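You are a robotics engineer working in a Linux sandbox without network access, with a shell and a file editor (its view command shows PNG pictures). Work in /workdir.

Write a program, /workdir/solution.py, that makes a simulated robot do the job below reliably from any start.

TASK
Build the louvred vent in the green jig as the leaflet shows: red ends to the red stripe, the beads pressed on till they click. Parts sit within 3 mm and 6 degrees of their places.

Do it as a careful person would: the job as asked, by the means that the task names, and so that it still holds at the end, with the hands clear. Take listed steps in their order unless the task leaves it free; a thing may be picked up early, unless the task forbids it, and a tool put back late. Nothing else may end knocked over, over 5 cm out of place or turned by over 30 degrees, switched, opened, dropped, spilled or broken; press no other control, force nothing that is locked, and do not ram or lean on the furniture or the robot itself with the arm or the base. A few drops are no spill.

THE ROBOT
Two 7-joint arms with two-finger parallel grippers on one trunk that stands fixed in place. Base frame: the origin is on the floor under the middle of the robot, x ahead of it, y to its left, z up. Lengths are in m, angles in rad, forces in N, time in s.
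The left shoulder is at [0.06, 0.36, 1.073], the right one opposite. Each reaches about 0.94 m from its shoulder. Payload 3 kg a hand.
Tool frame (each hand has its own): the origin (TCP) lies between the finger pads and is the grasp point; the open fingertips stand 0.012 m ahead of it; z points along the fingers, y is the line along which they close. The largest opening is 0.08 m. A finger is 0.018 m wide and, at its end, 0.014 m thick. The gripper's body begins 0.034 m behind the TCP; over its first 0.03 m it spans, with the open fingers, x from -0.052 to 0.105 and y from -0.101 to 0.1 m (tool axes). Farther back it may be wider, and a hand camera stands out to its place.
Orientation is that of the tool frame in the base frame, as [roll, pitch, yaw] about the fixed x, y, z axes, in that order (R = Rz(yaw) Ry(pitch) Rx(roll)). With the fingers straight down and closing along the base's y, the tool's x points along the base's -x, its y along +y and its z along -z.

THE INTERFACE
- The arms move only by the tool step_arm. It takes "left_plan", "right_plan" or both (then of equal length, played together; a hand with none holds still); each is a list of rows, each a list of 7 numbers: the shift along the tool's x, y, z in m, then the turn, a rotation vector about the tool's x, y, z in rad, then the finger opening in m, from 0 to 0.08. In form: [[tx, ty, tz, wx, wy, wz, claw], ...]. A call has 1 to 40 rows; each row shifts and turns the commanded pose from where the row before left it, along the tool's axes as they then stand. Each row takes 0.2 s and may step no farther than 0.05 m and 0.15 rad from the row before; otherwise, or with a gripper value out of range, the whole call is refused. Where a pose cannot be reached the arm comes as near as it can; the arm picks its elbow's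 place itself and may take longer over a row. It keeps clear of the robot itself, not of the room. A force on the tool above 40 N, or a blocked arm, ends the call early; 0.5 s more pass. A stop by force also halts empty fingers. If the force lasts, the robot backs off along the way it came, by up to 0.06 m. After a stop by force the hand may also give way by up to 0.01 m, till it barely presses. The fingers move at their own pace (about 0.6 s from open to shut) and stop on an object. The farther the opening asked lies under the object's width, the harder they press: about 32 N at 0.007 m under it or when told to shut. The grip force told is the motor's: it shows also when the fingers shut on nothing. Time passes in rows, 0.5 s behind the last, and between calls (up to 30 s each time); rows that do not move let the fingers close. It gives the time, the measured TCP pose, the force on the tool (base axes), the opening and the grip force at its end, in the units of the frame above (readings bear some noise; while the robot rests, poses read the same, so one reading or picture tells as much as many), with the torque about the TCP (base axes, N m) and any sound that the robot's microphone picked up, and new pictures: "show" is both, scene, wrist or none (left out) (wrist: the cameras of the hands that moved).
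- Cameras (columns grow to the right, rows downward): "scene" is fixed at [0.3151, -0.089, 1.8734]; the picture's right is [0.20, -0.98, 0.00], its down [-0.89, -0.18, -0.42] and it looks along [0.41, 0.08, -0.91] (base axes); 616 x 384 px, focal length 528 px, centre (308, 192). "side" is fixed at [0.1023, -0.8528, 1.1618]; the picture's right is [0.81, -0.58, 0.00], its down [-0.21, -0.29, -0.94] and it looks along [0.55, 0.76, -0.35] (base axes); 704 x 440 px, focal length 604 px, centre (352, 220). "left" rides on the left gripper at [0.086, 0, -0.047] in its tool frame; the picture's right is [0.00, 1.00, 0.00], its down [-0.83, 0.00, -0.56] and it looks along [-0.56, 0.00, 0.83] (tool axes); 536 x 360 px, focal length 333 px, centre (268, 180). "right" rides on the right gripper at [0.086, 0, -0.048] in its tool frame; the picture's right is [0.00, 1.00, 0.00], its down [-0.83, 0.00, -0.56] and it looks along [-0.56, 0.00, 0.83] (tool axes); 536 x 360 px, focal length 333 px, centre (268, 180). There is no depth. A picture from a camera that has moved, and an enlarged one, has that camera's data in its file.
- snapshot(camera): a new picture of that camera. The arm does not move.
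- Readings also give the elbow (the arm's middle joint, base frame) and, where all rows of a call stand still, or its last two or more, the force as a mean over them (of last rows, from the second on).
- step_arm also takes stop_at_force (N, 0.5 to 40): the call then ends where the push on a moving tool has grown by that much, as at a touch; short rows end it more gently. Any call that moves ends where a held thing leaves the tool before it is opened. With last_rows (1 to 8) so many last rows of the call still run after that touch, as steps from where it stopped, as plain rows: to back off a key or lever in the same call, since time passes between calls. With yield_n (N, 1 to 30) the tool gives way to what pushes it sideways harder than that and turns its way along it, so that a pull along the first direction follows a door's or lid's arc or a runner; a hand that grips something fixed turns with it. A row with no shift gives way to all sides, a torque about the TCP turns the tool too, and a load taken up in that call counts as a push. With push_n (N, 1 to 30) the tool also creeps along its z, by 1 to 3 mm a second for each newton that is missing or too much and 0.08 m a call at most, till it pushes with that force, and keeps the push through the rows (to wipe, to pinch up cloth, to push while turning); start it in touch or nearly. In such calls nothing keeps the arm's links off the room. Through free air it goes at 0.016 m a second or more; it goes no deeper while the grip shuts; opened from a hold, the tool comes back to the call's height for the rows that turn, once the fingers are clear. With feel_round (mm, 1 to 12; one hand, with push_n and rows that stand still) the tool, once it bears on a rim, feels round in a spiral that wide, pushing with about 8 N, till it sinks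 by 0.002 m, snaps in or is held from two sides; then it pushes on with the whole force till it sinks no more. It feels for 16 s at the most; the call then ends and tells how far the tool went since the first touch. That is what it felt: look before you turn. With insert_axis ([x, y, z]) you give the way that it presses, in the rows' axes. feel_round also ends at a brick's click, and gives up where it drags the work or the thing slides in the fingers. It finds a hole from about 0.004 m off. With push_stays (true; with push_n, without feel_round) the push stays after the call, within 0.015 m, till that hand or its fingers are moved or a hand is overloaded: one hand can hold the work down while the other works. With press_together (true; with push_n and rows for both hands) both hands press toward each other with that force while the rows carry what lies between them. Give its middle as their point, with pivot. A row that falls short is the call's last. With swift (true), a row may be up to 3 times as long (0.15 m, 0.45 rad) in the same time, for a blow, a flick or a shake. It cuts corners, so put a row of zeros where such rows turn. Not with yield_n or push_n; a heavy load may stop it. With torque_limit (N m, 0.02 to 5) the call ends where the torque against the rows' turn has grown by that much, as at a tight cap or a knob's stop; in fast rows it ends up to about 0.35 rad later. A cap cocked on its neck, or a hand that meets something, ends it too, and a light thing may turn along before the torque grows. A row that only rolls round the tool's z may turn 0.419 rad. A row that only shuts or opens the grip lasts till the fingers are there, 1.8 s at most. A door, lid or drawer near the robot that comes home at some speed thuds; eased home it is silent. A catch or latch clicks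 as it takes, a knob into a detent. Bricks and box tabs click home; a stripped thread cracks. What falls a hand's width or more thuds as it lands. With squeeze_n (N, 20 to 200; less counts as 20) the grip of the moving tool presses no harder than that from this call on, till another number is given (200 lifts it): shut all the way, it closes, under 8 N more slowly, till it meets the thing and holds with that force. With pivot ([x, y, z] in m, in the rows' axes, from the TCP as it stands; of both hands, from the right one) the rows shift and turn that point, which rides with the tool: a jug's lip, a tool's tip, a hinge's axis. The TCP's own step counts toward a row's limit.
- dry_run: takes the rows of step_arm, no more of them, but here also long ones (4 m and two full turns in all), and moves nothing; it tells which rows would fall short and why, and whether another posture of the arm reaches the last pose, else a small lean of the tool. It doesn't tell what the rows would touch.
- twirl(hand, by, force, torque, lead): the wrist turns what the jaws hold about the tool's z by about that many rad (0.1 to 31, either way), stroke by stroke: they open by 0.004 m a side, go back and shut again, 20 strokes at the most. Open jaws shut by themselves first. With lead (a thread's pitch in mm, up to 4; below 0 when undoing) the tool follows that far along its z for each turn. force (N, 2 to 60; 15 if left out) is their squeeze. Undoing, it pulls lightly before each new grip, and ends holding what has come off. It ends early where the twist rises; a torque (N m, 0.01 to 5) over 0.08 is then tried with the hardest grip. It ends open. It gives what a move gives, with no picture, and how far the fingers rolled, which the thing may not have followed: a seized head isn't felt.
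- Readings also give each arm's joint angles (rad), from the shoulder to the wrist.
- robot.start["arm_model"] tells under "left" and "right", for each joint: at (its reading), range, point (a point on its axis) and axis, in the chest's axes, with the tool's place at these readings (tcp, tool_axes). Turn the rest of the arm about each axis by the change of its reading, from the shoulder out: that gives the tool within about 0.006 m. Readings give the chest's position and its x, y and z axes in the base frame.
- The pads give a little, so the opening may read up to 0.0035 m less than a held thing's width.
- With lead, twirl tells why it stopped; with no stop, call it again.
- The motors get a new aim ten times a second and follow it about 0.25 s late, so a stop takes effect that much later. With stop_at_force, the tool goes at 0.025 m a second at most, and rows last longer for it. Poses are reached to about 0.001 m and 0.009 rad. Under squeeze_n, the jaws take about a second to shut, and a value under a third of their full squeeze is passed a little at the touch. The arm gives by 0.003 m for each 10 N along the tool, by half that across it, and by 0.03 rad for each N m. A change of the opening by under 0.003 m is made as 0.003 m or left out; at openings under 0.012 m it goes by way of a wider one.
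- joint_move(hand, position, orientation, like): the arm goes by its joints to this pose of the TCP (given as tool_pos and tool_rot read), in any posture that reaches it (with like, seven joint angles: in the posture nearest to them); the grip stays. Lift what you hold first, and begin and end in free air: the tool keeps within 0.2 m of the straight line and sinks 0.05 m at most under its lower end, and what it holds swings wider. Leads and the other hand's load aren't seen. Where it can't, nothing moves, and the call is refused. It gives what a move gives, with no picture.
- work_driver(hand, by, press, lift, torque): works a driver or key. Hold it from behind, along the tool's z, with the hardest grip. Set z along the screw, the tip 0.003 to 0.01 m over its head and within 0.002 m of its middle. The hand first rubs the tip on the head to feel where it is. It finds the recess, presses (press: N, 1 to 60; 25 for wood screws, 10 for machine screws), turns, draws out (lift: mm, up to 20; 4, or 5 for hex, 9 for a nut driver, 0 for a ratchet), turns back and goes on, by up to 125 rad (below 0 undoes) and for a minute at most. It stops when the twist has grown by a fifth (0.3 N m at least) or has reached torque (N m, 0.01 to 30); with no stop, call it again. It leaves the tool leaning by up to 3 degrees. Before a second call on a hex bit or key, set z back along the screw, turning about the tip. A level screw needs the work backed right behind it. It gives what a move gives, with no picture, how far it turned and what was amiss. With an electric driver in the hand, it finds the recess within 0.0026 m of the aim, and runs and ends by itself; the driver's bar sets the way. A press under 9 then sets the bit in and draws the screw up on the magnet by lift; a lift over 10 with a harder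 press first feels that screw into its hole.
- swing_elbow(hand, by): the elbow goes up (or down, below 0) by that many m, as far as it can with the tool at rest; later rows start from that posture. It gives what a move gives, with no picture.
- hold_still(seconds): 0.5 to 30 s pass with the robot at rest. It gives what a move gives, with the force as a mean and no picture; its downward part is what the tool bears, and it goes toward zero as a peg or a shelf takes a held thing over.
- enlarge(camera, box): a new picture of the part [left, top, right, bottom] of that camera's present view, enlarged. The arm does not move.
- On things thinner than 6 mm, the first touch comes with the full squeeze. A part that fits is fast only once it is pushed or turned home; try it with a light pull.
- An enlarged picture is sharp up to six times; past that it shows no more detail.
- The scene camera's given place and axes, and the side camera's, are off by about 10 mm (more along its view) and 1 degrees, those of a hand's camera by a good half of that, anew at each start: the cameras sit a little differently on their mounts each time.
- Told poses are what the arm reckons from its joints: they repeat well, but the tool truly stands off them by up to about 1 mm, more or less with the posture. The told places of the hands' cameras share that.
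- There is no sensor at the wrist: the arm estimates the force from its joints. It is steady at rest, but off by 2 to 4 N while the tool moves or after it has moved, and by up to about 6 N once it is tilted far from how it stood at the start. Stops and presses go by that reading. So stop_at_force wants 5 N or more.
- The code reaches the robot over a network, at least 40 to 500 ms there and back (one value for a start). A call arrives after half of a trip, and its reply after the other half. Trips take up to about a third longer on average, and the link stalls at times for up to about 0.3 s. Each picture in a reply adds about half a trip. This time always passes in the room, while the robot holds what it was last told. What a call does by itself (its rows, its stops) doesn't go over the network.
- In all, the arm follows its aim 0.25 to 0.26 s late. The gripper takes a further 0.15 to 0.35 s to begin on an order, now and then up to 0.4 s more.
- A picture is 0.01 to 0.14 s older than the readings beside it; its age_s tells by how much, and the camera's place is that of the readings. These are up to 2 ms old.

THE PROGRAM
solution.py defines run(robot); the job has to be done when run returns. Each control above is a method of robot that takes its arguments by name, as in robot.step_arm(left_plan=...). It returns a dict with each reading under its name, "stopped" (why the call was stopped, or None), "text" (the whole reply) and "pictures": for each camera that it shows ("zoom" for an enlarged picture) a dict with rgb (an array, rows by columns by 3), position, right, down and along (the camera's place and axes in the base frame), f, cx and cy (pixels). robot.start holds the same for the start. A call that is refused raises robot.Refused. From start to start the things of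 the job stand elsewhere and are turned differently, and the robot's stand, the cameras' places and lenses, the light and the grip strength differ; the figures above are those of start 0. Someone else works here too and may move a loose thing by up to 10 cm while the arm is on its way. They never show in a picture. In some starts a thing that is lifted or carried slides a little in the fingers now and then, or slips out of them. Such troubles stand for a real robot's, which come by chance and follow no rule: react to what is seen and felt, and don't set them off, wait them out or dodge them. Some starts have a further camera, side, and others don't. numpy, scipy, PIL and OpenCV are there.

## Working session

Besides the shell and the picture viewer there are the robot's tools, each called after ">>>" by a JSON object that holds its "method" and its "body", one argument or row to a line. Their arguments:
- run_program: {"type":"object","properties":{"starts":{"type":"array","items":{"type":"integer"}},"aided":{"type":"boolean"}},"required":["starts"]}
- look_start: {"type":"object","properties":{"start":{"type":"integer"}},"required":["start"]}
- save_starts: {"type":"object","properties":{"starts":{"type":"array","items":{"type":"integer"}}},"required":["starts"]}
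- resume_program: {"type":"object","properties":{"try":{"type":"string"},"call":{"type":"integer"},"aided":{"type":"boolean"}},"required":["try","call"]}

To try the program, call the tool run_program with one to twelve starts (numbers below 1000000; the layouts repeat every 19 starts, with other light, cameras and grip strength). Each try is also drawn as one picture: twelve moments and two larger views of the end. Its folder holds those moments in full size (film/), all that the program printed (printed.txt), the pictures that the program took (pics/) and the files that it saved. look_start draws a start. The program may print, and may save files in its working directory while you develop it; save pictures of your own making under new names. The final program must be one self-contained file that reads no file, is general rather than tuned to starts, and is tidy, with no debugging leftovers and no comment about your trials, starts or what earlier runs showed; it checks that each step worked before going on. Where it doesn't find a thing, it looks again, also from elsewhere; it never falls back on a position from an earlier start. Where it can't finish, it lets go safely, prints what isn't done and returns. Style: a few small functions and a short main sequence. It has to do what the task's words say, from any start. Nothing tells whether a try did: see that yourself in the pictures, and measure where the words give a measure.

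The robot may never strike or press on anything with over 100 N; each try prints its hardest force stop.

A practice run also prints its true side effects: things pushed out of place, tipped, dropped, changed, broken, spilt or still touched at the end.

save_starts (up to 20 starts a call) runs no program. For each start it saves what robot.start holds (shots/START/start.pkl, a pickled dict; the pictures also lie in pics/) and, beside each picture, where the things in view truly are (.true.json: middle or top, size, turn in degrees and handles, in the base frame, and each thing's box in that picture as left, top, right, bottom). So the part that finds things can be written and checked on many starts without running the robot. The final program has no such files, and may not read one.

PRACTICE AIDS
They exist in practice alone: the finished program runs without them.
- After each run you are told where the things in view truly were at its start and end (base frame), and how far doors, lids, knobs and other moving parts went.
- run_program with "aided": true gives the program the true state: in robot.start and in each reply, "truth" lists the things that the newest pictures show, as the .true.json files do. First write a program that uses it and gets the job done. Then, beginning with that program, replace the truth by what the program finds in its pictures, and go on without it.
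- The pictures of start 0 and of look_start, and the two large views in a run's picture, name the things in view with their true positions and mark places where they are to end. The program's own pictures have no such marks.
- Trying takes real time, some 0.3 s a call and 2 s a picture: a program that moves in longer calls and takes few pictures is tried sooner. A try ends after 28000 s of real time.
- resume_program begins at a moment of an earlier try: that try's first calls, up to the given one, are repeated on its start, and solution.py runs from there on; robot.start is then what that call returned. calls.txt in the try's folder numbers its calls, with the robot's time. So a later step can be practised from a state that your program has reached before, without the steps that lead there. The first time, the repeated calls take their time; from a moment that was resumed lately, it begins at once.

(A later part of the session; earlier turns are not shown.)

```bash
cd /workdir; cat src/a_geometry.py src/b_vision.py
```

```text
"""Builds the louvred vent in the green jig: stiles, end rails, slats, beads.

Lengths are in metres, angles in degrees unless they are part of a six-vector, poses are 4 x 4 matrices.
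A part's frame has x along its length, y through its sides and z up; the jig's x points away from the stripe.
"""
import collections
import contextlib
import copy
import functools
import itertools

import cv2
import numpy as np
from numpy.linalg import inv, norm
from scipy.spatial.transform import Rotation


class Trouble(Exception):
    """A step did not work."""


# ---------------------------------------------------------------- poses

def nudge(vector):
    """The pose (or poses) of a six-vector: a shift and a rotation vector."""
    vector = np.asarray(vector, float)
    pose = np.tile(np.eye(4), vector.shape[:-1] + (1, 1))
    pose[..., :3, :3] = Rotation.from_rotvec(vector[..., 3:]).as_matrix()
    pose[..., :3, 3] = vector[..., :3]
    return pose


def between(a, b):
    """The six-vector that leads from pose a to pose b, in a's axes."""
    step = inv(a) @ b
    return np.r_[step[:3, 3], Rotation.from_matrix(step[:3, :3]).as_rotvec()]


def shift(x=0.0, y=0.0, z=0.0):
    return nudge([x, y, z, 0, 0, 0])


def turn(axis, degrees):
    return nudge(np.eye(6)[3 + "xyz".index(axis)] * np.radians(degrees))


def frame(x, y, z, origin):
    pose = shift(*origin)
    pose[:3, :3] = Rotation.from_matrix(np.column_stack([x, y, z])).as_matrix()
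    return pose


def apply(pose, points):
    """Points (n x 3) carried by one pose or by each of many."""
    return points @ np.swapaxes(pose[..., :3, :3], -1, -2) + pose[..., None, :3, 3]


def unit(vector):
    return vector / norm(vector)


def heading(pose):
    return np.degrees(np.arctan2(pose[1, 0], pose[0, 0]))


def wrap(degrees):
    return (degrees + 180) % 360 - 180


DOWN = turn("y", 180)
FLIPS = [np.eye(4), turn("z", 180), turn("x", 180), turn("y", 180)]     # the turns that map a box onto itself
UP = np.array([0.0, 0.0, 1.0])


# ---------------------------------------------------------------- the parts

SLANT = 40.0                                    # of the grooves, from the vertical
GROOVES = 0.036 * (np.arange(6) - 2.5)         # where a slat's middle lies along the stile
LEVEL, FOOT = 0.026, 0.009                      # from the jig's middle up to a stile's, and down to the table
DADO, DOWEL, STILE_Y = 0.1341, 0.1, 0.0885
RACK = 0.006                                    # how high the slats stand in their rack,
RUNNERS, RUNNER = (-0.04, 0.04), np.array([0.007, 0.11, 0.012])     # and the place and half size of its rows of teeth


def outline(*points):
    return list(zip(points, points[1:] + points[:1]))


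def rectangle(x0, x1, y0, y1, z):
    return outline((x0, y0, z), (x1, y0, z), (x1, y1, z), (x0, y1, z))


def ring(x, y, z, radius):
    return outline(*[(x + radius * np.cos(a), y + radius * np.sin(a), z) for a in np.arange(8) * np.pi / 4])


def box_edges(x, y, z):
    posts = [((a, b, -z), (a, b, z)) for a in (-x, x) for b in (-y, y)]
    return rectangle(-x, x, -y, y, z) + rectangle(-x, x, -y, y, -z) + posts


def cut_up(lines, longest=0.012):
    """Lines as short pieces (n x 2 x 3)."""
    pieces = []
    for a, b in np.array(lines, float).reshape(-1, 2, 3):
        points = np.linspace(a, b, int(norm(b - a) / longest) + 2)
        pieces += zip(points, points[1:])
    return np.array(pieces).reshape(-1, 2, 3)


class Shape:
    """A box with marks on it, and `knobs`: further boxes (pose, half size) that stand out of it.

    It slides into its place from the height `entry`; `snug` tells whether that place has square walls at its ends
    and at its sides. `landmark` is how far from its middle something shows where along it a hand is.
    """

    def __init__(self, name, size, colour, entry=0.0, snug=(0, 0), landmark=0.0, marks=(), knobs=()):
        self.name, self.colour, self.half = name, colour, np.array(size) / 2
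        self.entry, self.snug, self.landmark, self.flips = entry, snug, landmark, FLIPS[:1 if knobs else 2]
        self.edges, self.pieces = cut_up(box_edges(*self.half), 0.02), cut_up(box_edges(*self.half) + list(marks))
        marked = np.arange(len(self.pieces)) >= len(cut_up(box_edges(*self.half)))
        self.kinds = {"edges": ~marked, "marks": marked, "across": np.ptp(self.pieces, axis=1).argmax(axis=1) > 0}
        self.boxes = [(shift(), self.half), *knobs]


def stile_shape(name, inward):
    """A stile whose grooves face the given side; its red end is at -x."""
    face, floor, top, slope = 0.011 * inward, 0.0029 * inward, 0.025, np.tan(np.radians(SLANT))
    marks = [((-0.143, -0.011, top), (-0.143, 0.011, top))]
    mouths = [(x + 0.021 * slope, 0.0058) for x in GROOVES] + [(-DADO, 0.0085), (DADO, 0.0085)]
    for x, half in mouths:
        marks += [((x - half, floor, top), (x + half, floor, top))]
        marks += [((x + s, face, top), (x + s, floor, top)) for s in (-half, half)]
    for x, side in itertools.product(GROOVES, (-0.0046, 0.0046)):
        marks += [((x + side - 0.02 * slope, face, -0.016), (x + side + 0.015 * slope, face, 0.019))]
    for x, side in itertools.product((-DADO, DADO), (-0.0085, 0.0085)):
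        marks += [((x + side, face, -top), (x + side, face, top))]
    dowels = [(shift(x, -0.004 * inward, 0.0295), (0.003, 0.003, 0.0045)) for x in (-DOWEL, DOWEL)]
    return Shape(name, (0.3, 0.022, 0.05), "wood", 0.008, (1, 1), 0.0, marks, dowels)


def jig_shape():
    marks = rectangle(-0.1514, 0.1514, -0.1, 0.1, 0.008) + rectangle(-0.1215, 0.1215, -0.0761, 0.0761, 0.008)
    marks += rectangle(-0.1652, -0.1539, -0.0997, 0.0997, 0.009)
    for x, y in itertools.product((-0.1, 0.1), (-0.05, 0.05)):
        marks += ring(x, y, 0.0095, 0.0042)
    return Shape("jig", (0.3364, 0.2338, 0.016), "green and red", marks=marks)


JIG = jig_shape()
NEAR_STILE, FAR_STILE = stile_shape("near stile", 1), stile_shape("far stile", -1)
RAIL = Shape("end rail", (0.169, 0.016, 0.05), "wood", 0.05, (1, 1), 0.0845)
SLAT = Shape("slat", (0.167, 0.0064, 0.047), "white", 0.055, (1, 0), 0.0835)
BEAD = Shape("bead", (0.3, 0.032, 0.013), "wood", 0.009, (0, 0), DOWEL + 0.004,
             ring(-DOWEL, 0, 0.0065, 0.0035) + ring(DOWEL, 0, 0.0065, 0.0035))
FINGERTIPS = Shape("fingertips", (0, 0, 0), "white", marks=[
    line for y in (-0.0522, 0.0522) for line in (
        *(((0.009, y + s, z), (0.009, y + s, z + 0.004)) for s in (-0.0025, 0.0025) for z in (-0.004, 0, 0.004)),
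        *(((0.009, y + s, 0.0106), (0.009, y + s + 0.002, 0.0106)) for s in (-0.002, 0)))])


# The leaflet's steps: each part's shape and its place in the jig.
STEPS = [(FAR_STILE, shift(0, STILE_Y, LEVEL)), (NEAR_STILE, shift(0, -STILE_Y, LEVEL)),
         *((RAIL, shift(x, 0, LEVEL) @ turn("z", 90)) for x in (-DADO, DADO)),
         *((SLAT, shift(x, 0, LEVEL + 0.004) @ turn("y", SLANT) @ turn("z", 90) @ shift(z=-0.0015))
           for x in GROOVES),
         *((BEAD, shift(0, side * (STILE_Y + 0.004), LEVEL + 0.0315)) for side in (1, -1))]


class Thing:
    """A part, or the jig, at its present pose."""

    def __init__(self, shape, pose):
        self.shape, self.pose, self.built_in = shape, pose, False

    def boxes(self):
        return [(self.pose @ place, half) for place, half in self.shape.boxes]


def boxes_of(things):
    return [box for thing in things for box in thing.boxes()]


def corners(boxes):
    signs = np.array(list(itertools.product((-1, 1), repeat=3)))
    return np.vstack([apply(pose, signs * half) for pose, half in boxes])


def gaps(poses, ours, theirs):
    """For each pose, the least gap between our boxes, carried by it, and theirs; below zero where they overlap."""
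    (places, halves), (other_places, other_halves) = (map(np.array, zip(*boxes)) for boxes in (ours, theirs))
    relative = (inv(other_places) @ (poses[:, None] @ places)[:, :, None])[..., :3, :]

    def apart(along, axes, half, other_half):
        return (along[..., 3:] - along[..., :3] @ half[..., None] - axes @ other_half[..., None])[..., 0].max(axis=-1)

    result = apart(np.abs(relative), np.eye(3), halves[:, None], other_halves)
    close = _, one, other = np.nonzero(result < 0.02)
    own = np.swapaxes(relative[close][..., :3], 1, 2)
    axes = np.concatenate([own, *(np.cross(own, axis) for axis in np.eye(3))], axis=1) + 1e-9
    axes /= norm(axes, axis=2, keepdims=True)
    slanted = apart(np.abs(axes @ relative[close]), np.abs(axes), halves[one], other_halves[other])
    result[close] = np.maximum(result[close], slanted)
    return result.min(axis=(1, 2), initial=1)


def gap(ours, theirs):
    return gaps(np.eye(4)[None], ours, theirs)[0]


def hidden(eye, points, boxes):
    """Which points lie behind one of the boxes."""
    poses, halves = map(np.array, zip(*boxes))
    local, halves = apply(inv(poses), np.vstack([eye, points])), halves[:, None] - 0.0003
    way = local[:, 1:] - local[:, :1] + 1e-12
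    a, b = (-halves - local[:, :1]) / way, (halves - local[:, :1]) / way
    enter, leave = np.minimum(a, b).max(axis=2), np.maximum(a, b).min(axis=2)
    return ((enter < leave) & (enter < 1) & (enter > 0)).any(axis=0)

# ---------------------------------------------------------------- pictures

CONTRAST = np.array([[0.33, 0.33, 0.33], [1.5, -1.5, 0], [0, 0.7, -0.7]], np.float32)   # light and two hues
FIXED = 1e-7
STEADY = np.array([0.0007] * 3 + [0.002] * 3)       # how far a hand's camera may be from its told pose,
UNSURE = np.array([0.002] * 3 + [0.003] * 3)        # and how far in a posture that was not calibrated


def ramp(value, low, high):
    return np.clip((value - low) / (high - low), 0, 1)


class Camera:
    """What is learnt about a camera: its offset on the mount, and the table's hue in its pictures."""

    def __init__(self):
        self.mount, self.table_hue = np.zeros(6), None


class View:
    """A picture and where it was taken. `blockers` are the robot's boxes at that time."""

    def __init__(self, picture, camera, blockers):
        self.camera, self.blockers, self.offset = camera, blockers, np.zeros(6)
        self.told = frame(*(picture[key] for key in ("right", "down", "along", "position")))
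        self.f, self.centre = picture["f"], np.array([picture["cx"], picture["cy"]]) - 0.5
        rgb = picture["rgb"].astype(np.float32)
        self.size = np.array(rgb.shape[1::-1])
        self.tones = cv2.GaussianBlur(rgb, (0, 0), 0.5) @ CONTRAST.T
        self.noise = np.median(norm(np.diff(self.tones, axis=1), axis=2))
        self.hue = -np.diff(np.log(cv2.GaussianBlur(rgb, (0, 0), 0.8) + 4), axis=2)
        self.maps = {}

    @property
    def pose(self):
        return self.told @ nudge(self.camera.mount + self.offset)

    def project(self, points):
        local = (points - self.pose[:3, 3]) @ self.pose[:3, :3]
        return self.centre + self.f * local[..., :2] / np.maximum(local[..., 2:], 1e-3)

    def depth(self, points):
        return np.maximum((points - self.pose[:3, 3]) @ self.pose[:3, 2], 1e-3)

    def rays(self, pixels):
        return np.c_[(pixels - self.centre) / self.f, np.ones(len(pixels))] @ self.pose[:3, :3].T

    def inside(self, pixels, border=0):
        return ((pixels >= border) & (pixels <= self.size - 1 - border)).all(axis=-1)

    def sample(self, image, pixels):
        column, row = np.clip(np.rint(pixels), 0, self.size - 1).astype(int).T
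        return np.swapaxes(image[row, column], 0, 1) if pixels.ndim == 3 else image[row, column]

    def colour(self, name):
        """For each pixel, how well it matches a colour."""
        a, b = np.moveaxis(self.hue - self.camera.table_hue, 2, 0)
        red = ramp(a - b, 0.3, 0.55)
        return {"wood": ramp(a, 0.14, 0.28), "red": red, "green and red": ramp(-a, 0.15, 0.27) + red,
                "white": ramp(-a - b, 0.08, 0.22) * ramp(a, -0.32, -0.22)}[name]

    def evidence(self, name):
        """For each pixel: whether it is in plain view, its match with a colour, and the edge tensor there."""
        if name not in self.maps:
            light = cv2.GaussianBlur(self.tones[..., :1], (0, 0), 3)[..., None] + 25
            du, dv = (cv2.Sobel(self.tones, -1, *way) / (8 * light) for way in ((1, 0), (0, 1)))
            tensor = np.dstack([(p * q).sum(axis=2) for p, q in ((du, du), (du, dv), (dv, dv))])
            plain = np.ones(self.size[::-1], np.uint8)
            for pose, half in self.blockers:
                points = apply(inv(self.pose) @ pose, cut_up(box_edges(*half)).reshape(-1, 3))
                points = points[points[:, 2] > 0.02]
                if len(points):
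                    pixels = self.centre + self.f * points[:, :2] / points[:, 2:]
                    cv2.fillConvexPoly(plain, cv2.convexHull(pixels.astype(np.int32)), 0)
            plain[[0, -1]] = plain[:, [0, -1]] = 0
            self.maps[name] = np.dstack([plain, self.colour(name), cv2.GaussianBlur(tensor, (0, 0), 1.2)])
        return self.maps[name]


# ---------------------------------------------------------------- fitting shapes to pictures

def likeness(shape, poses, views):
    """For each pose, from 0 to 1: the shape's colour fills it and ends at its edges, which are sharp."""
    ends, inner = shape.edges.reshape(-1, 3), shape.edges.mean(axis=1) * (1 - 0.0015 / shape.half)
    weight = np.where(np.ptp(shape.edges[..., 0], axis=1) > 0, 0.06 / shape.half[0], 1)
    total, count = np.zeros(len(poses)), np.zeros(len(poses))
    for view in views:
        evidence = view.evidence(shape.colour)
        pixels = view.project(apply(poses, ends))
        middle, along = (pixels[:, 1::2] + pixels[:, ::2]) / 2, pixels[:, 1::2] - pixels[:, ::2]
        normal = along[..., ::-1] * (1, -1) / (norm(along, axis=2, keepdims=True) + 1e-6)
        (u, v), (plain, _, uu, uv, vv) = np.moveaxis(normal, 2, 0), np.moveaxis(view.sample(evidence, middle), 2, 0)
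        sharp = np.tanh(np.sqrt(np.abs(uu * u * u + 2 * uv * u * v + vv * v * v)) / 0.06)
        within, one, two = (view.sample(evidence[..., 1], at)
                            for at in (view.project(apply(poses, inner)), middle + 4 * normal, middle - 4 * normal))
        total += plain * (within * (0.4 + 0.3 * sharp) + 0.3 * np.abs(one - two)) @ weight
        count += plain @ weight
    return total / (count + 0.1 * weight.sum())


def slack(thing, normal, metres, degrees, firm=(0.0005, 0.15)):
    """How far a thing may be from its pose when it can slide and turn in the plane with this normal."""
    bound = np.abs(normal @ thing.pose[:3, :3]) > 0.7
    return np.r_[np.where(bound, firm[0], metres), np.radians(np.where(bound, degrees, firm[1]))]


def search(thing, views, spread):
    """Moves a thing to the pose nearby that looks most like it."""
    random = np.random.default_rng(0)
    for scale, count in ((1, 1500), (0.5, 500), (0.3, 300), (0.2, 300), (0.1, 300), (0.05, 300)):
        steps = np.vstack([np.zeros(6), random.normal(size=(count, 6)) * spread * scale])
        poses = thing.pose @ nudge(steps)
        thing.pose = poses[likeness(thing.shape, poses, views).argmax()]


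def seen_edges(view, thing, boxes, reach):
    """The thing's pieces in plain view: index, normal in the picture, offset of the edge found there, its weight.

    Offsets count in grains, which are pixels, or 0.4 mm on things that are very near.
    """
    points = apply(thing.pose, thing.shape.pieces.reshape(-1, 3)).reshape(-1, 2, 3)
    points = np.stack([0.85 * points[:, 0] + 0.15 * points[:, 1], 0.15 * points[:, 0] + 0.85 * points[:, 1]], axis=1)
    pixels, grain = view.project(points), np.maximum(0.0004 * view.f / view.depth(points.mean(axis=1)), 1)
    length = norm(pixels[:, 1] - pixels[:, 0], axis=1)
    index = np.flatnonzero(view.inside(pixels, 4).all(axis=1) & (length > 1.2))
    index = index[~hidden(view.pose[:3, 3], points[index].reshape(-1, 3), boxes).reshape(-1, 2).any(axis=1)]
    if not len(index):
        return index, np.zeros((0, 2)), np.zeros(0), np.zeros(0)
    pixels, length, grain = pixels[index], length[index], grain[index, None]
    along = (pixels[:, 1] - pixels[:, 0]) / length[:, None]
    normal = along[:, ::-1] * (1, -1)
    offsets = np.arange(-reach - 1, reach + 1.1, 0.5)
    grid = np.linspace(pixels[:, 0], pixels[:, 1], 7, axis=1)[:, :, None]
    grid = (grid + offsets[:, None] * (normal * grain)[:, None, None]).reshape(len(index), -1, 2).astype(np.float32)
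    profile = cv2.remap(view.tones, grid, None, cv2.INTER_CUBIC, borderMode=cv2.BORDER_REPLICATE)
    profile = profile.reshape(len(index), 7, -1, 3).mean(axis=1)
    slope = np.maximum(norm(profile[:, 2:] - profile[:, :-2], axis=2) - 0.8 * view.noise, 0)
    slope /= profile[..., 0].mean(axis=1, keepdims=True) + 25
    before, here, after, offsets = slope[:, :-2], slope[:, 1:-1], slope[:, 2:], offsets[2:-2]
    peaks = here * (here >= before) * (here > after)
    best = (np.arange(len(index)), (np.sqrt(peaks) * np.exp(-(offsets / reach) ** 2)).argmax(axis=1))
    bend = np.minimum(before[best] - 2 * here[best] + after[best], -1e-6)
    found = offsets[best[1]] + np.clip(0.25 * (before[best] - after[best]) / bend, -0.25, 0.25)
    apart = pixels.mean(axis=1)[:, None] - pixels.mean(axis=1)
    beside = (np.abs((apart * normal).sum(axis=2)) < 3 * grain) & (np.abs((apart * along).sum(axis=2)) < 0.7 * length)
    crowded = (beside & (np.abs(normal @ normal.T) > 0.9)).sum(axis=0) > 1
    return index, normal / grain, found, ramp(peaks[best], 0.003, 0.04) * np.where(crowded, 0.3, 1)


def edge_equations(view, thing, boxes, reach):
    """The offsets of a thing's edges, their weights, and how they change with the thing's and the camera's pose."""
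    index, normal, found, weight = seen_edges(view, thing, boxes, reach)
    middles, relative = thing.shape.pieces[index].mean(axis=1), inv(view.pose) @ thing.pose
    local = apply(relative, middles)
    depth = local[:, 2:]
    by_point = view.f / depth * np.c_[normal, -(normal * local[:, :2]).sum(axis=1, keepdims=True) / depth]
    own = by_point @ relative[:3, :3]
    noise = np.hypot(0.25 * reach, 0.0002 * norm(by_point[:, :2], axis=1))
    weight = weight / (noise ** 2 * (1 + (found / noise) ** 2))
    return found, weight, np.c_[own, np.cross(middles, own)], -np.c_[by_point, np.cross(local, by_point)]


def fit(views, free, known=(), others=(), wobble=STEADY, mount=None, reaches=(6, 5, 4, 3, 2, 2, 2)):
    """Lays edges onto the pictures by moving the `free` things (thing: slack), the views and the cameras' mounts.

    The edges of `known` things count but stay where they are; `others` only hide what is behind them.
    """
    cameras = [] if mount is None else [views[0].camera]
    columns = {item: slice(6 * i, 6 * i + 6) for i, item in enumerate([*free, *views, *cameras])}
    spreads = [*free.values()] + [wobble] * len(views) + [mount] * len(cameras)
    stiffness = 1 / np.concatenate([np.ones(6) * spread for spread in spreads]) ** 2
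    state = np.concatenate([np.zeros(6 * len(free)), *(view.offset for view in views), np.zeros(6 * len(cameras))])
    for reach in reaches:
        matrix, pull = np.diag(stiffness), -stiffness * state
        boxes = boxes_of({*free, *known, *others})
        for view, thing in itertools.product(views, [*free, *(thing for thing in known if thing not in free)]):
            found, weight, by_thing, by_camera = edge_equations(view, thing, boxes + view.blockers, reach)
            rows = np.zeros((len(found), len(state)))
            for item in [view, *cameras]:
                rows[:, columns[item]] = by_camera
            if thing in free:
                rows[:, columns[thing]] = by_thing
            matrix += rows.T @ (rows * weight[:, None])
            pull += rows.T @ (found * weight)
        change = np.linalg.solve(matrix, pull)
        state += change
        for thing in free:
            thing.pose = thing.pose @ nudge(change[columns[thing]])
        for view in views:
            view.offset = view.offset + change[columns[view]]
        for camera in cameras:
            camera.mount = camera.mount + change[columns[camera]]


def matches(thing, view, others=(), faint=0.2, within=1.1):
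    """For each of a thing's pieces, from 0 to 1, whether the picture shows it; nan where it is hidden."""
    index, _, found, weight = seen_edges(view, thing, boxes_of({thing, *others}) + view.blockers, 3)
    result = np.full(len(thing.shape.pieces), np.nan)
    middles = thing.shape.pieces[index].mean(axis=1)
    inset = np.maximum(2.5 * view.depth(apply(thing.pose, middles)) / view.f, 0.0013)[:, None]
    inner = view.project(apply(thing.pose, middles * np.maximum(1 - inset / thing.shape.half, 0)))
    coloured = thing.shape.kinds["marks"][index] | (view.sample(view.evidence(thing.shape.colour)[..., 1], inner) > 0.3)
    result[index] = (np.abs(found) < within) * ramp(weight, 0.15, faint) * coloured
    return result


def support(thing, views, others=(), kind="edges", faint=0.2, doubt=2):
    """The share of a thing's visible pieces of one kind that the pictures bear out; `faint` edges count in full."""
    met = np.array([matches(thing, view, others, faint)[thing.shape.kinds[kind]] for view in views])
    return np.nansum(met) / (np.isfinite(met).sum() + doubt)


def sweep(thing, views, reach, others):
    """Slides a thing along its length to where the edges across it fit best."""
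    ways = np.linspace(-reach, reach, 2 * int(reach / 0.0006) + 1)
    scores = [support(Thing(thing.shape, thing.pose @ shift(way)), views, others, "across", 1) for way in ways]
    thing.pose = thing.pose @ shift(ways[(scores * (1 - 0.3 * (ways / reach) ** 2) + 0.03 * (ways == 0)).argmax()])


def refine(thing, views, spread, others):
    """Fits a thing that is near its pose. Returns the support of its edges, and that of the lines across it."""
    fit(views, {thing: spread}, others=others, wobble=FIXED)
    if len(views) == 1:
        sweep(thing, views, min(4 * spread[0], 0.015), others)
        fit(views, {thing: spread}, others=others, wobble=FIXED, reaches=(3, 2, 2))
    across = np.array([matches(thing, view, others, 0.5)[thing.shape.kinds["across"]] for view in views])
    return support(thing, views, others), 1 - np.nansum(1 - across) / max(np.isfinite(across).sum(), 1)


def locate(thing, views, spread, others=(), wider=1):
    """Fits a thing where it is expected and, if that fits badly, where a `wider` search leads. Returns the support."""
    expected, results = thing.pose, []
    for searched, limits in ((False, spread), (True, spread * wider)):
        thing.pose = expected
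        if searched:
            search(thing, views, limits)
        score, across = refine(thing, views, limits, others)
        results.append((score + across / 2 - 0.08 * searched, score, thing.pose))
        if score > 0.72 and across > 0.7 and likeness(thing.shape, thing.pose[None], views)[0] > 0.55 * (len(views) > 1):
            break
    _, score, thing.pose = max(results, key=lambda result: result[0])
    return score


def settle_view(view, known, others, wobble):
    """Finds where a picture was really taken, by the known things in it."""
    results = []
    for reaches in ((4, 3, 2, 2), (12, 10, 8, 6, 4, 3, 2, 2)):
        view.offset = np.zeros(6)
        fit([view], {}, known, others, wobble, reaches=reaches)
        results.append((sum(support(thing, [view], [*known, *others], kind, doubt=10)
                            for thing in known for kind in ("edges", "marks")), view.offset))
    before, view.offset = view.told @ nudge(view.camera.mount), max(results, key=lambda result: result[0])[1]
    view.told, view.offset = view.pose @ inv(before) @ view.told, np.zeros(6)


def spot_jig(view):
    """The jig's rough pose: a green rectangle of its proportions with red at one end. None if there is none."""
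    a, b = np.moveaxis(view.hue, 2, 0)
    red = a - b > 0.55
    mask = cv2.morphologyEx(((b - a > 0.24) | red).astype(np.uint8), cv2.MORPH_CLOSE, np.ones((3, 3)))
    mask = cv2.morphologyEx(mask, cv2.MORPH_OPEN, np.ones((5, 5)))

    def level(pixels):
        rays = view.rays(pixels)
        return (rays[:, :2] / np.maximum(-rays[:, 2:], 0.05)).astype(np.float32)

    for contour in sorted(cv2.findContours(mask, cv2.RETR_EXTERNAL, cv2.CHAIN_APPROX_NONE)[0], key=len, reverse=True):
        stripe = np.argwhere(red & (cv2.drawContours(0 * mask, [contour], 0, 1, -1) > 0))[:, ::-1]
        border = level(contour[:, 0])
        middle, sides, angle = cv2.minAreaRect(border)
        if len(stripe) < 12 or min(sides) == 0 or cv2.contourArea(border) < 0.8 * np.prod(sides):
            continue
        if abs(min(sides) / max(sides) - JIG.half[1] / JIG.half[0]) < 0.08:
            depth = np.sqrt(4 * JIG.half[0] * JIG.half[1] / np.prod(sides))
            pose = shift(*view.pose[:3, 3] + depth * np.r_[middle, -1]) @ turn("z", angle + 90 * (sides[0] < sides[1]))
            return pose @ turn("z", 180 * ((np.median(level(stripe), axis=0) - middle) @ pose[:2, 0] > 0))
    return None
```

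```bash
cd /workdir; cat src/c_motion.py src/d_finding.py
```

```text
# ---------------------------------------------------------------- the hands

WIDE = 0.08
TOUCH = 7                   # newtons
FULL_STRETCH = 0.714        # from the shoulder to the wrist, with the elbow still a little bent
LENS = shift(0.086, 0, -0.047) @ turn("y", -34.2)       # z is the hand camera's line of sight
BODY = [((-0.021, 0.021), (-0.094, 0.094), (-0.11, -0.034)), ((-0.023, 0.023), (-0.101, 0.101), (-0.11, -0.044)),
        ((-0.052, -0.02), (-0.018, 0.018), (-0.086, -0.047)), ((0.07, 0.108), (-0.015, 0.015), (-0.086, -0.046)),
        ((-0.055, 0.055), (-0.055, 0.055), (-0.3, -0.11))]
FINGER = [(0.009, 0.0145, (-0.006, 0.012)), (0.0105, 0.02, (-0.014, -0.006)), (0.0105, 0.026, (-0.034, -0.014))]


@functools.lru_cache
def hand_shape(opening):
    fingers = [((-wide, wide), (side * opening / 2, side * (opening / 2 + thick)), span)
               for wide, thick, span in FINGER for side in (-1, 1)]
    return [(shift(*limits.mean(axis=1)), np.ptp(limits, axis=1) / 2) for limits in np.array(fingers + BODY)]


def hand_boxes(pose, opening):
    """The boxes of the fingers, then those of the body."""
    return [(pose @ place, half) for place, half in hand_shape(round(float(opening), 4))]


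def viewing(target, distance, yaw, lean):
    """The tool pose whose camera looks at a point; with lean 34 it looks straight down."""
    return shift(*target) @ turn("z", yaw) @ turn("y", lean) @ DOWN @ turn("y", -34.2) @ shift(z=-distance) @ inv(LENS)


class Hand:
    def __init__(self, cell, name):
        self.cell, self.name, self.side = cell, name, 1 if name == "left" else -1
        start = cell.robot.start
        self.shoulder = np.add(start["chest position"], start["arm_model"][name]["point"][0])
        self.camera, self.aim, self.opening = Camera(), self.pose, WIDE
        self.load, self.grip, self.grip_known, self.error = None, None, False, shift()

    def reading(self, key):
        return np.array(self.cell.reply[f"{self.name}_{key}"])

    @property
    def pose(self):
        pose = shift(*self.reading("tool_pos"))
        pose[:3, :3] = Rotation.from_euler("xyz", self.reading("tool_rot")).as_matrix()
        return pose

    def boxes(self):
        return hand_boxes(self.pose, self.reading("finger_gap"))

    def holds(self, part, grip):
        return -0.004 < self.reading("finger_gap") - width(part.shape, grip) < 0.003

    def wrist(self, pose):
        """The stretch of the arm at tool poses, and how far the last joint is from the middle of its range."""
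        x, y, z = apply(inv(pose), self.shoulder[None])[..., 0, :].T
        return np.hypot(np.hypot(x, y) - 0.088, z + 0.207), wrap(np.degrees(np.arctan2(y, x)) + 45 * self.side)

    def strain(self, pose):
        """The price of tool poses for this arm; endless where it does not reach them."""
        stretch, twist = self.wrist(pose)
        price = (np.maximum(stretch - 0.67, 0) / 0.045) ** 2 + (twist / 160) ** 6
        return np.where((stretch <= FULL_STRETCH) & (np.abs(twist) < 150) & (pose[..., 2, 2] < -0.5), price, np.inf)

    def drawn_in(self, pose, stretch=FULL_STRETCH + 0.003):
        """The pose, moved towards the shoulder till the arm reaches it."""
        while self.wrist(pose)[0] > stretch:
            pose = shift(*0.003 * unit(self.shoulder[:2] - pose[:2, 3])) @ pose
        return pose

    def path(self, start, end, pace):
        """Poses along a straight line, turning the way that the wrist allows."""
        def split(pose):
            axis = np.cross((0, 0, -1), pose[:3, 2])
            tilt = np.r_[0, 0, 0, axis / (norm(axis) + 1e-12) * np.arccos(np.clip(-pose[2, 2], -1, 1))]
            yaw = heading(nudge(-tilt) @ pose @ DOWN)
            away = pose[:2, 3] - self.shoulder[:2]
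            expected = np.degrees(np.arctan2(away[1], away[0])) + self.wrist(pose)[1] - 45 * self.side
            return np.r_[pose[:3, 3], tilt[3:], np.radians(expected + wrap(yaw - expected))]

        a, b = split(start), split(end)
        count = int(max(norm((b - a)[:3]) / pace, norm((b - a)[3:]) / min(0.12, 8 * pace))) + 1
        return [self.drawn_in(shift(*v[:3]) @ nudge([0, 0, 0, *v[3:6]]) @ turn("z", np.degrees(v[6])) @ DOWN)
                for v in np.linspace(a, b, count + 1)[1:]]

    def play(self, *targets, opening=None, pace=0.04, rest=0, **options):
        """Goes through the targets. Tells whether something stopped the hand."""
        self.opening = self.opening if opening is None else opening
        poses = [self.aim]
        for target in targets:
            poses += self.path(poses[-1], target, pace)
        rows = [[*between(a, b).tolist(), float(self.opening)] for a, b in zip(poses, poses[1:] + poses[-1:] * rest)]
        for first in range(0, len(rows), 40):
            reply = self.cell.call("step_arm", **{f"{self.name}_plan": rows[first:first + 40]}, **options)
            if reply["stopped"] or "out of reach" in reply["text"]:
                self.aim = self.pose
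                if "lies on the row's line" in reply["text"]:
                    line = [a @ nudge(share * between(a, b))
                            for a, b in zip(poses, poses[1:]) for share in np.linspace(0, 1, 21)]
                    self.aim = min(line, key=lambda pose: norm((pose - self.aim)[:3, 3]), default=self.aim)
                return True
        self.aim = poses[-1]
        return False

    def reach(self, *targets, **options):
        """Goes through free air to the last target and comes to rest there. Tells whether the arm got there."""
        for _ in range(3):
            self.play(*targets, rest=2, **options)
            if self.cell.reply["stopped"]:
                raise Trouble(f"the {self.name} hand was {self.cell.reply['stopped']}")
            error = between(self.pose, self.drawn_in(targets[-1]))
            if np.abs(error[:3]).max() < 0.0012 and np.abs(error[3:]).max() < 0.009:
                break
            self.aim, targets = self.pose, targets[-1:]
            if norm(error[:3]) > 0.03:
                break
        return norm(error[:3]) < 0.003 and norm(error[3:]) < 0.03

    def move(self, *targets, **options):
        if not self.reach(*targets, **options):
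            raise Trouble(f"the {self.name} hand falls short")

    def way_to(self, target):
        """The corners of a way to the target that runs above everything on the table."""
        def raised(pose):
            boxes = hand_boxes(pose, self.opening)
            if self.load:
                boxes += [(pose @ inv(self.grip), self.load.shape.half)]
            return shift(z=max(0, top + 0.022 - corners(boxes)[:, 2].min())) @ pose

        resting = [part for part in self.cell.parts if all(part is not hand.load for hand in self.cell.hands)]
        top = max([self.cell.table + 0.068] + [corners(part.boxes())[:, 2].max() for part in resting])
        height = max(raised(pose)[2, 3] for pose in self.path(self.aim, target, 0.1))
        return [shift(z=max(0, height - pose[2, 3])) @ pose for pose in (self.aim, target)] + [target]

    def unwind(self):
        """Rises high and lets the arm take its natural posture there, with the elbow over the line to the hand."""
        pose = self.drawn_in(shift(z=max(0, self.cell.table + 0.3 - self.aim[2, 3])) @ self.aim, 0.7)
        self.reach(pose)
        away, joints = pose[:2, 3] - self.shoulder[:2], self.reading("joint angles")
        last = np.radians(self.side * self.wrist(pose)[1] - 45)
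        like = [-self.side * np.arctan2(away[1], away[0]), 0.4, 0, joints[3], 0, joints[5], last]
        with contextlib.suppress(self.cell.robot.Refused):
            self.cell.call("joint_move", hand=self.name, position=pose[:3, 3].tolist(), like=np.array(like).tolist(),
                           orientation=Rotation.from_matrix(pose[:3, :3]).as_euler("xyz").tolist())
        self.aim = self.pose

    def travel(self, target, **options):
        """Goes over everything to the target. An arm that winds its shoulder up on the way is unwound."""
        for _ in range(2):
            if self.reach(*self.way_to(target), **options) and abs(self.reading("joint angles")[0]) < 2:
                return
            self.unwind()
        self.move(*self.way_to(target), **options)

    def park(self, backing=0.0):
        """Goes out of the way, after `backing` straight out of where it is."""
        pose = shift(0.66, 0.54 * self.side, self.cell.table + 0.26) @ DOWN
        if norm(between(self.aim, pose)) > 0.02:
            if backing:
                self.feel(self.aim @ shift(z=-backing), force=15)
            self.travel(pose)

    def feel(self, *targets, force=TOUCH, pace=0.004):
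        """Goes through the targets till it touches something. Returns how far it ends from the last one."""
        self.play(*targets, pace=pace, stop_at_force=force)
        return norm(between(self.pose, targets[-1])[:3])

    def set_fingers(self, opening):
        self.play(opening=opening, rest=3)

    def look(self, points=None):
        """A picture from this hand, enlarged to the given points."""
        blockers = self.boxes()[:-len(BODY)] + self.cell.other(self).boxes()
        return self.cell.picture(self.name, self.camera, blockers, self.pose @ LENS @ turn("z", 90), points)


class Cell:
    """The robot and what it knows of the table."""

    def __init__(self, robot):
        self.robot, self.reply = robot, robot.start
        self.hands = self.left, self.right = Hand(self, "left"), Hand(self, "right")
        self.jig, self.parts, self.lost, self.cleared, self.rack = None, [], [], [], []
        self.overhead, self.clicks = Camera(), 0
        self.table = min(hand.pose[2, 3] for hand in self.hands) - 0.25

    def other(self, hand):
        return self.right if hand is self.left else self.left

    def things(self, but=None):
        return [thing for thing in [self.jig, *self.parts] if thing is not but]

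    def built(self):
        return [part for part in self.parts if part.built_in]

    def loose(self, shape):
        return [part for part in self.parts if part.shape is shape and not part.built_in]

    def call(self, control, **arguments):
        self.reply = getattr(self.robot, control)(**arguments)
        log_call(self, control, arguments) #DEV
        self.clicks += any(word in str(self.reply.get("heard")) for word in ("snap", "click"))
        for hand in self.hands:
            if hand.load and not hand.holds(hand.load, hand.grip):
                name, hand.load, hand.aim = hand.load.shape.name, None, hand.pose
                raise Trouble(f"the {name} slipped out of the {hand.name} hand")
            if hand.load:
                hand.load.pose = hand.pose @ inv(hand.grip)
        return self.reply

    def picture(self, name, camera, blockers, pose=None, points=None):
        whole = self.robot.start["pictures"][name]
        size = np.array(whole["rgb"].shape[1::-1])
        if points is not None:
            local = apply(inv(pose @ nudge(camera.mount)), points)
            pixels = np.clip(size / 2 + whole["f"] * local[:, :2] / np.maximum(local[:, 2:], 0.01), 0, size)
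            half = size * np.clip((np.ptp(pixels, axis=0) / size).max() / 2 + 0.03, 0.15, 0.5)
            middle = np.clip((pixels.min(axis=0) + pixels.max(axis=0)) / 2, half, size - half)
            if half[0] < 0.45 * size[0]:
                box = np.r_[middle - half, middle + half].round().astype(int).tolist()
                return View(self.robot.enlarge(camera=name, box=box)["pictures"]["zoom"], camera, blockers)
        return View(self.robot.snapshot(camera=name)["pictures"][name], camera, blockers)


# ---------------------------------------------------------------- finding things

def learn_hue(view, jig):
    """Takes the table's hue from round the jig."""
    points = cut_up(rectangle(-0.2, 0.2, -0.15, 0.15, -0.008), 0.005)[:, 0]
    pixels = view.project(apply(jig.pose, points))
    view.camera.table_hue = np.median(view.sample(view.hue, pixels[view.inside(pixels)]), axis=0)


def redness(thing, views):
    """How red the end at the thing's -x is."""
    length, _, height = thing.shape.half
    points, seen = apply(thing.pose, np.linspace((0.004 - length, 0, height), (0.012 - length, 0, height), 9)), [0]
    for view in views:
        pixels = view.project(points)
        seen.append((view.inside(pixels) * view.sample(view.colour("red"), pixels)).mean())
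    return max(seen)


def find_jig(cell):
    """Spots the jig from above, or else from the hands."""
    for hand in cell.hands:
        hand.park()
    pose = spot_jig(cell.picture("scene", cell.overhead, []))
    for ahead, hand in itertools.product((0.5, 0.62), cell.hands):
        if pose is None:
            hand.travel(shift(ahead, 0.1 * hand.side, cell.table + 0.38) @ DOWN)
            pose = spot_jig(hand.look())
            hand.park()
    if pose is None:
        raise Trouble("the jig is not in sight")
    cell.jig, cell.table = Thing(JIG, pose @ shift(z=-0.008)), pose[2, 3] - 0.016


def calibrate(cell, hand):
    """Looks at the jig from all round, to learn its pose and how the camera sits on the hand."""
    jig, views = cell.jig, []
    for yaw, lean, distance in ((0, 15, 0.4), (25, 0, 0.33), (-10, -15, 0.3), (-70, 25, 0.33), (-130, 10, 0.33),
                                (-90, -10, 0.3)):
        hand.travel(hand.drawn_in(viewing(jig.pose[:3, 3], distance, yaw * hand.side, lean), 0.7))
        view = hand.look()
        seen = Thing(JIG, jig.pose)
        if not views:
            spotted = spot_jig(view)
            seen.pose = jig.pose if spotted is None else spotted @ shift(z=-0.008)
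            learn_hue(view, seen)
        locate(seen, [view], slack(seen, UP, 0.005, 0.7, (0.004, 0.4)) * (2 if len(views) < 2 else 1))
        if support(seen, [view], kind="marks") < 0.6:
            continue
        if views:
            seen.pose = seen.pose @ turn("z", 180 * (seen.pose[:3, 0] @ jig.pose[:3, 0] < 0))
        else:
            seen = max((Thing(JIG, seen.pose @ flip) for flip in FLIPS[:2]), key=lambda thing: redness(thing, [view]))
            jig.pose = shift(*seen.pose[:3, 3]) @ turn("z", heading(seen.pose))
        view.offset = between(view.pose, jig.pose @ inv(seen.pose) @ view.pose)
        views.append(view)
        fit(views, {jig: slack(jig, UP, 0.03, 3, (0.03, 1e-4))}, mount=[0.006] * 3 + [0.01] * 3, reaches=(3, 2, 2))
    if len(views) < 4:
        raise Trouble(f"the {hand.name} camera does not see the jig well")
    near, tips = hand.look(), Thing(FINGERTIPS, hand.pose)
    near.blockers = []
    for reaches in ((9, 6, 4, 3, 2), (3, 2)):
        fit([near], {tips: [FIXED] * 3 + [0.004] * 3}, wobble=FIXED, mount=[0.004] * 3 + [FIXED] * 3, reaches=reaches)
        fit(views, {jig: slack(jig, UP, 0.03, 3, (0.03, 1e-4))}, mount=[FIXED] * 3 + [0.01] * 3, reaches=(3, 2, 2))
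    cell.table = jig.pose[2, 3] - FOOT
    hand.park()


def survey(cell, again=0):
    """Pictures of the whole table; each time `again` grows they are taken from elsewhere."""
    views = []
    for hand in cell.hands:
        for ahead, aside, yaw, lean in ((0.1, 0.1, -15, 15), (0.13, 0.36, 0, 8), (-0.03, 0.38, 0, 25)):
            target = cell.jig.pose[:3, 3] + (ahead, (aside + 0.05 * again) * hand.side, 0)
            hand.travel(hand.drawn_in(viewing(target, 0.46, (yaw - 30 * again) * hand.side, lean), 0.7))
            views.append(hand.look())
        hand.park()
    return views


def sightings(cell, shape, views, height, least):
    """Level poses at this height where the shape's colour runs all along it and no farther; near a lost part, if any."""
    step = 0.004
    grid = np.moveaxis(np.mgrid[-0.3:0.4:step, -0.75:0.75:step, 0:1], 0, 3)[:, :, 0] + cell.jig.pose[:3, 3]
    grid[..., 2] = cell.table + height
    seen, match = np.zeros((2, *grid.shape[:2]), np.float32)
    for view in views:
        evidence = view.sample(view.evidence(shape.colour), view.project(grid))
        seen, match = seen + evidence[..., 0], match + evidence[..., 0] * evidence[..., 1]
    match, poses, size = match / np.maximum(seen, 1), [], int(shape.half[0] / step) - 1
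    near = np.any([norm(grid[..., :2] - part.pose[:2, 3], axis=2) < 0.2 for part in cell.lost] or True, axis=0)

    def mean_along(yaw, steps):
        line = np.zeros((2 * size + 15, 2 * size + 15), np.float32)
        line[tuple(np.rint(size + 7 + np.outer(turn("z", yaw)[:2, 0], steps)).astype(int))] = 1
        return cv2.filter2D(match, -1, line / line.sum())

    for yaw in np.arange(0, 180, 2.5):
        beyond = np.maximum(*(mean_along(yaw, end * (size + np.arange(4, 8))) for end in (-1, 1)))
        middles = grid[near & (mean_along(yaw, np.arange(-size, size + 1)) > least) & (beyond < 0.75)]
        poses.append(nudge(np.c_[middles, 0 * middles]) @ turn("z", yaw))
    return np.concatenate(poses)


def lying(cell, shape, views, roll):
    """Poses in which the shape could rest on the table, with their scores and how far off they may be."""
    height = shape.half[1 if roll else 2]
    poses = sightings(cell, shape, views, 2 * height - 0.003, 0.85) @ shift(z=0.003 - height) @ turn("x", roll)
    return poses, likeness(shape, poses, views), slack(Thing(shape, turn("x", roll)), UP, 0.005, 1.5, (0.003, 0.15))


def tumbled(cell, shape, views):
    """The same for a part that leans on something or lies on top of it."""
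    random, views = np.random.default_rng(0), [copy.copy(view) for view in views]
    for view in views:
        view.maps = {}
        view.blockers = view.blockers + boxes_of(part for part in cell.parts if part.shape.colour == shape.colour)
    poses = np.concatenate([sightings(cell, shape, views, height, 0.65) for height in np.arange(0.01, 0.09, 0.015)])
    poses = random.permutation(np.repeat(poses, 20000 // (len(poses) + 1) + 1, axis=0))[:20000]
    for axis, reach in ((4, 0.35), (3, np.pi / 2)):
        poses = poses @ nudge(np.outer(random.uniform(-reach, reach, len(poses)), np.eye(6)[axis]))
    return poses, likeness(shape, poses, views), np.array([0.01, 0.006, 0.006, 0.35, 0.08, 0.08])


def identify(stile, views, others):
    """Tells which stile this is, and which way round, by its red end and its grooves."""
    guesses = [Thing(shape, stile.pose @ flip) for shape in (NEAR_STILE, FAR_STILE) for flip in FLIPS]
    return max((guess for guess in guesses if guess.pose[2, 2] > -0.5),
               key=lambda guess: redness(guess, views) + support(guess, views, others, "marks"))


def lay_level(cell, thing, views):
    """Sets a part that seems to rest on the table, or in the rack, exactly there. Tells whether it does."""
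    face, up = upper_face(thing)
    level = cell.table + thing.shape.half[2 - face % 2] + RACK * (thing.shape is SLAT and face % 2 == 0)
    if up[2] < 0.997 or abs(thing.pose[2, 3] - level) > 0.005:
        return False
    thing.pose = shift(*thing.pose[:2, 3], level) @ turn("z", heading(thing.pose)) @ turn("x", -90 * face)
    fit(views, {thing: slack(thing, UP, 0.002, 0.5, (FIXED, 0.1))}, others=cell.things(), wobble=FIXED, reaches=(3, 2))
    return True


def detect(cell, shape, views, roll):
    """Adds the missing parts of this shape that the pictures show: at this roll on the table, or, with none, anyhow."""
    poses, scores, spread = tumbled(cell, shape, views) if roll is None else lying(cell, shape, views, roll)
    tried = list(cell.parts)
    for _ in range(missing(cell, shape) + 4):
        while tried:
            thing = tried.pop()
            scores[(np.abs(apply(inv(thing.pose), poses[:, :3, 3])) < thing.shape.half + 0.008).all(axis=1)] = 0
        if not missing(cell, shape) or scores.max(initial=0) < 0.4:
            break
        thing, others = Thing(shape, poses[scores.argmax()]), cell.things()
        scores[scores.argmax()] = 0
        score = locate(thing, views, spread, others, np.array([3, 1, 1, 1, 1, 1]))
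        score += likeness(shape, thing.pose[None], views)[0]
        tried.append(thing)
        DEBUG and print('   ', shape.name, roll, len(poses), fmt(thing.pose), '%.2f' % score, 'gap %.1f' % (1000 * gap(thing.boxes(), boxes_of(others)))) #DEV
        twice = any(norm(between(other.pose, thing.pose)[:3]) < 0.012 for other in cell.parts)
        if score < 1.38 or twice or gap(thing.boxes(), boxes_of(others)) < -0.012:
            continue
        if lay_level(cell, thing, views) or roll is None:
            thing.pose = thing.pose @ turn("x", 180 * (thing.pose[2, 2] < 0))
            cell.parts.append(identify(thing, views, others) if shape.half[1] == NEAR_STILE.half[1] else thing)


def missing(cell, shape):
    """How many parts of this shape's size are not known."""
    return sum((step.half == shape.half).all() for step, _ in STEPS) - sum(
        (part.shape.half == shape.half).all() for part in cell.parts)


def take_stock(cell, again=0):
    """Finds all parts that are not built in. While one is missing it looks from other places."""
    for more in range(3):
        views = survey(cell, (again + more) % 3)
        gone = [part for part in cell.parts if not part.built_in
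                and min(refine(part, views, slack(part, UP, 0.002, 0.5, (FIXED, 0.1)), cell.things(part))) < 0.55]
        cell.parts, cell.lost = [part for part in cell.parts if part not in gone], cell.lost + gone
        for roll, shape in itertools.product((None, 0, 90) if cell.lost else (0, 90), (NEAR_STILE, BEAD, RAIL, SLAT)):
            if missing(cell, shape):
                detect(cell, shape, views, roll)
        [dpic('survey', view, cell.things(), cell) for view in views if again + more] #DEV
        dlog('parts', len(cell.parts), [(p.shape.name, fmt(p.pose)) for p in cell.parts if again and not p.built_in], 'gone', len(gone)) #DEV
        if len(cell.parts) == len(STEPS):
            cell.lost = []
            break
    slats = np.array([slat.pose for slat in cell.loose(SLAT)])
    if len(slats) == len(GROOVES) and not cell.rack:
        rack = shift(*np.median(slats[:, :2, 3], axis=0), cell.table + RUNNER[2]) @ turn("z", heading(slats[0]))
        cell.rack = [(rack @ shift(x), RUNNER) for x in RUNNERS]
```

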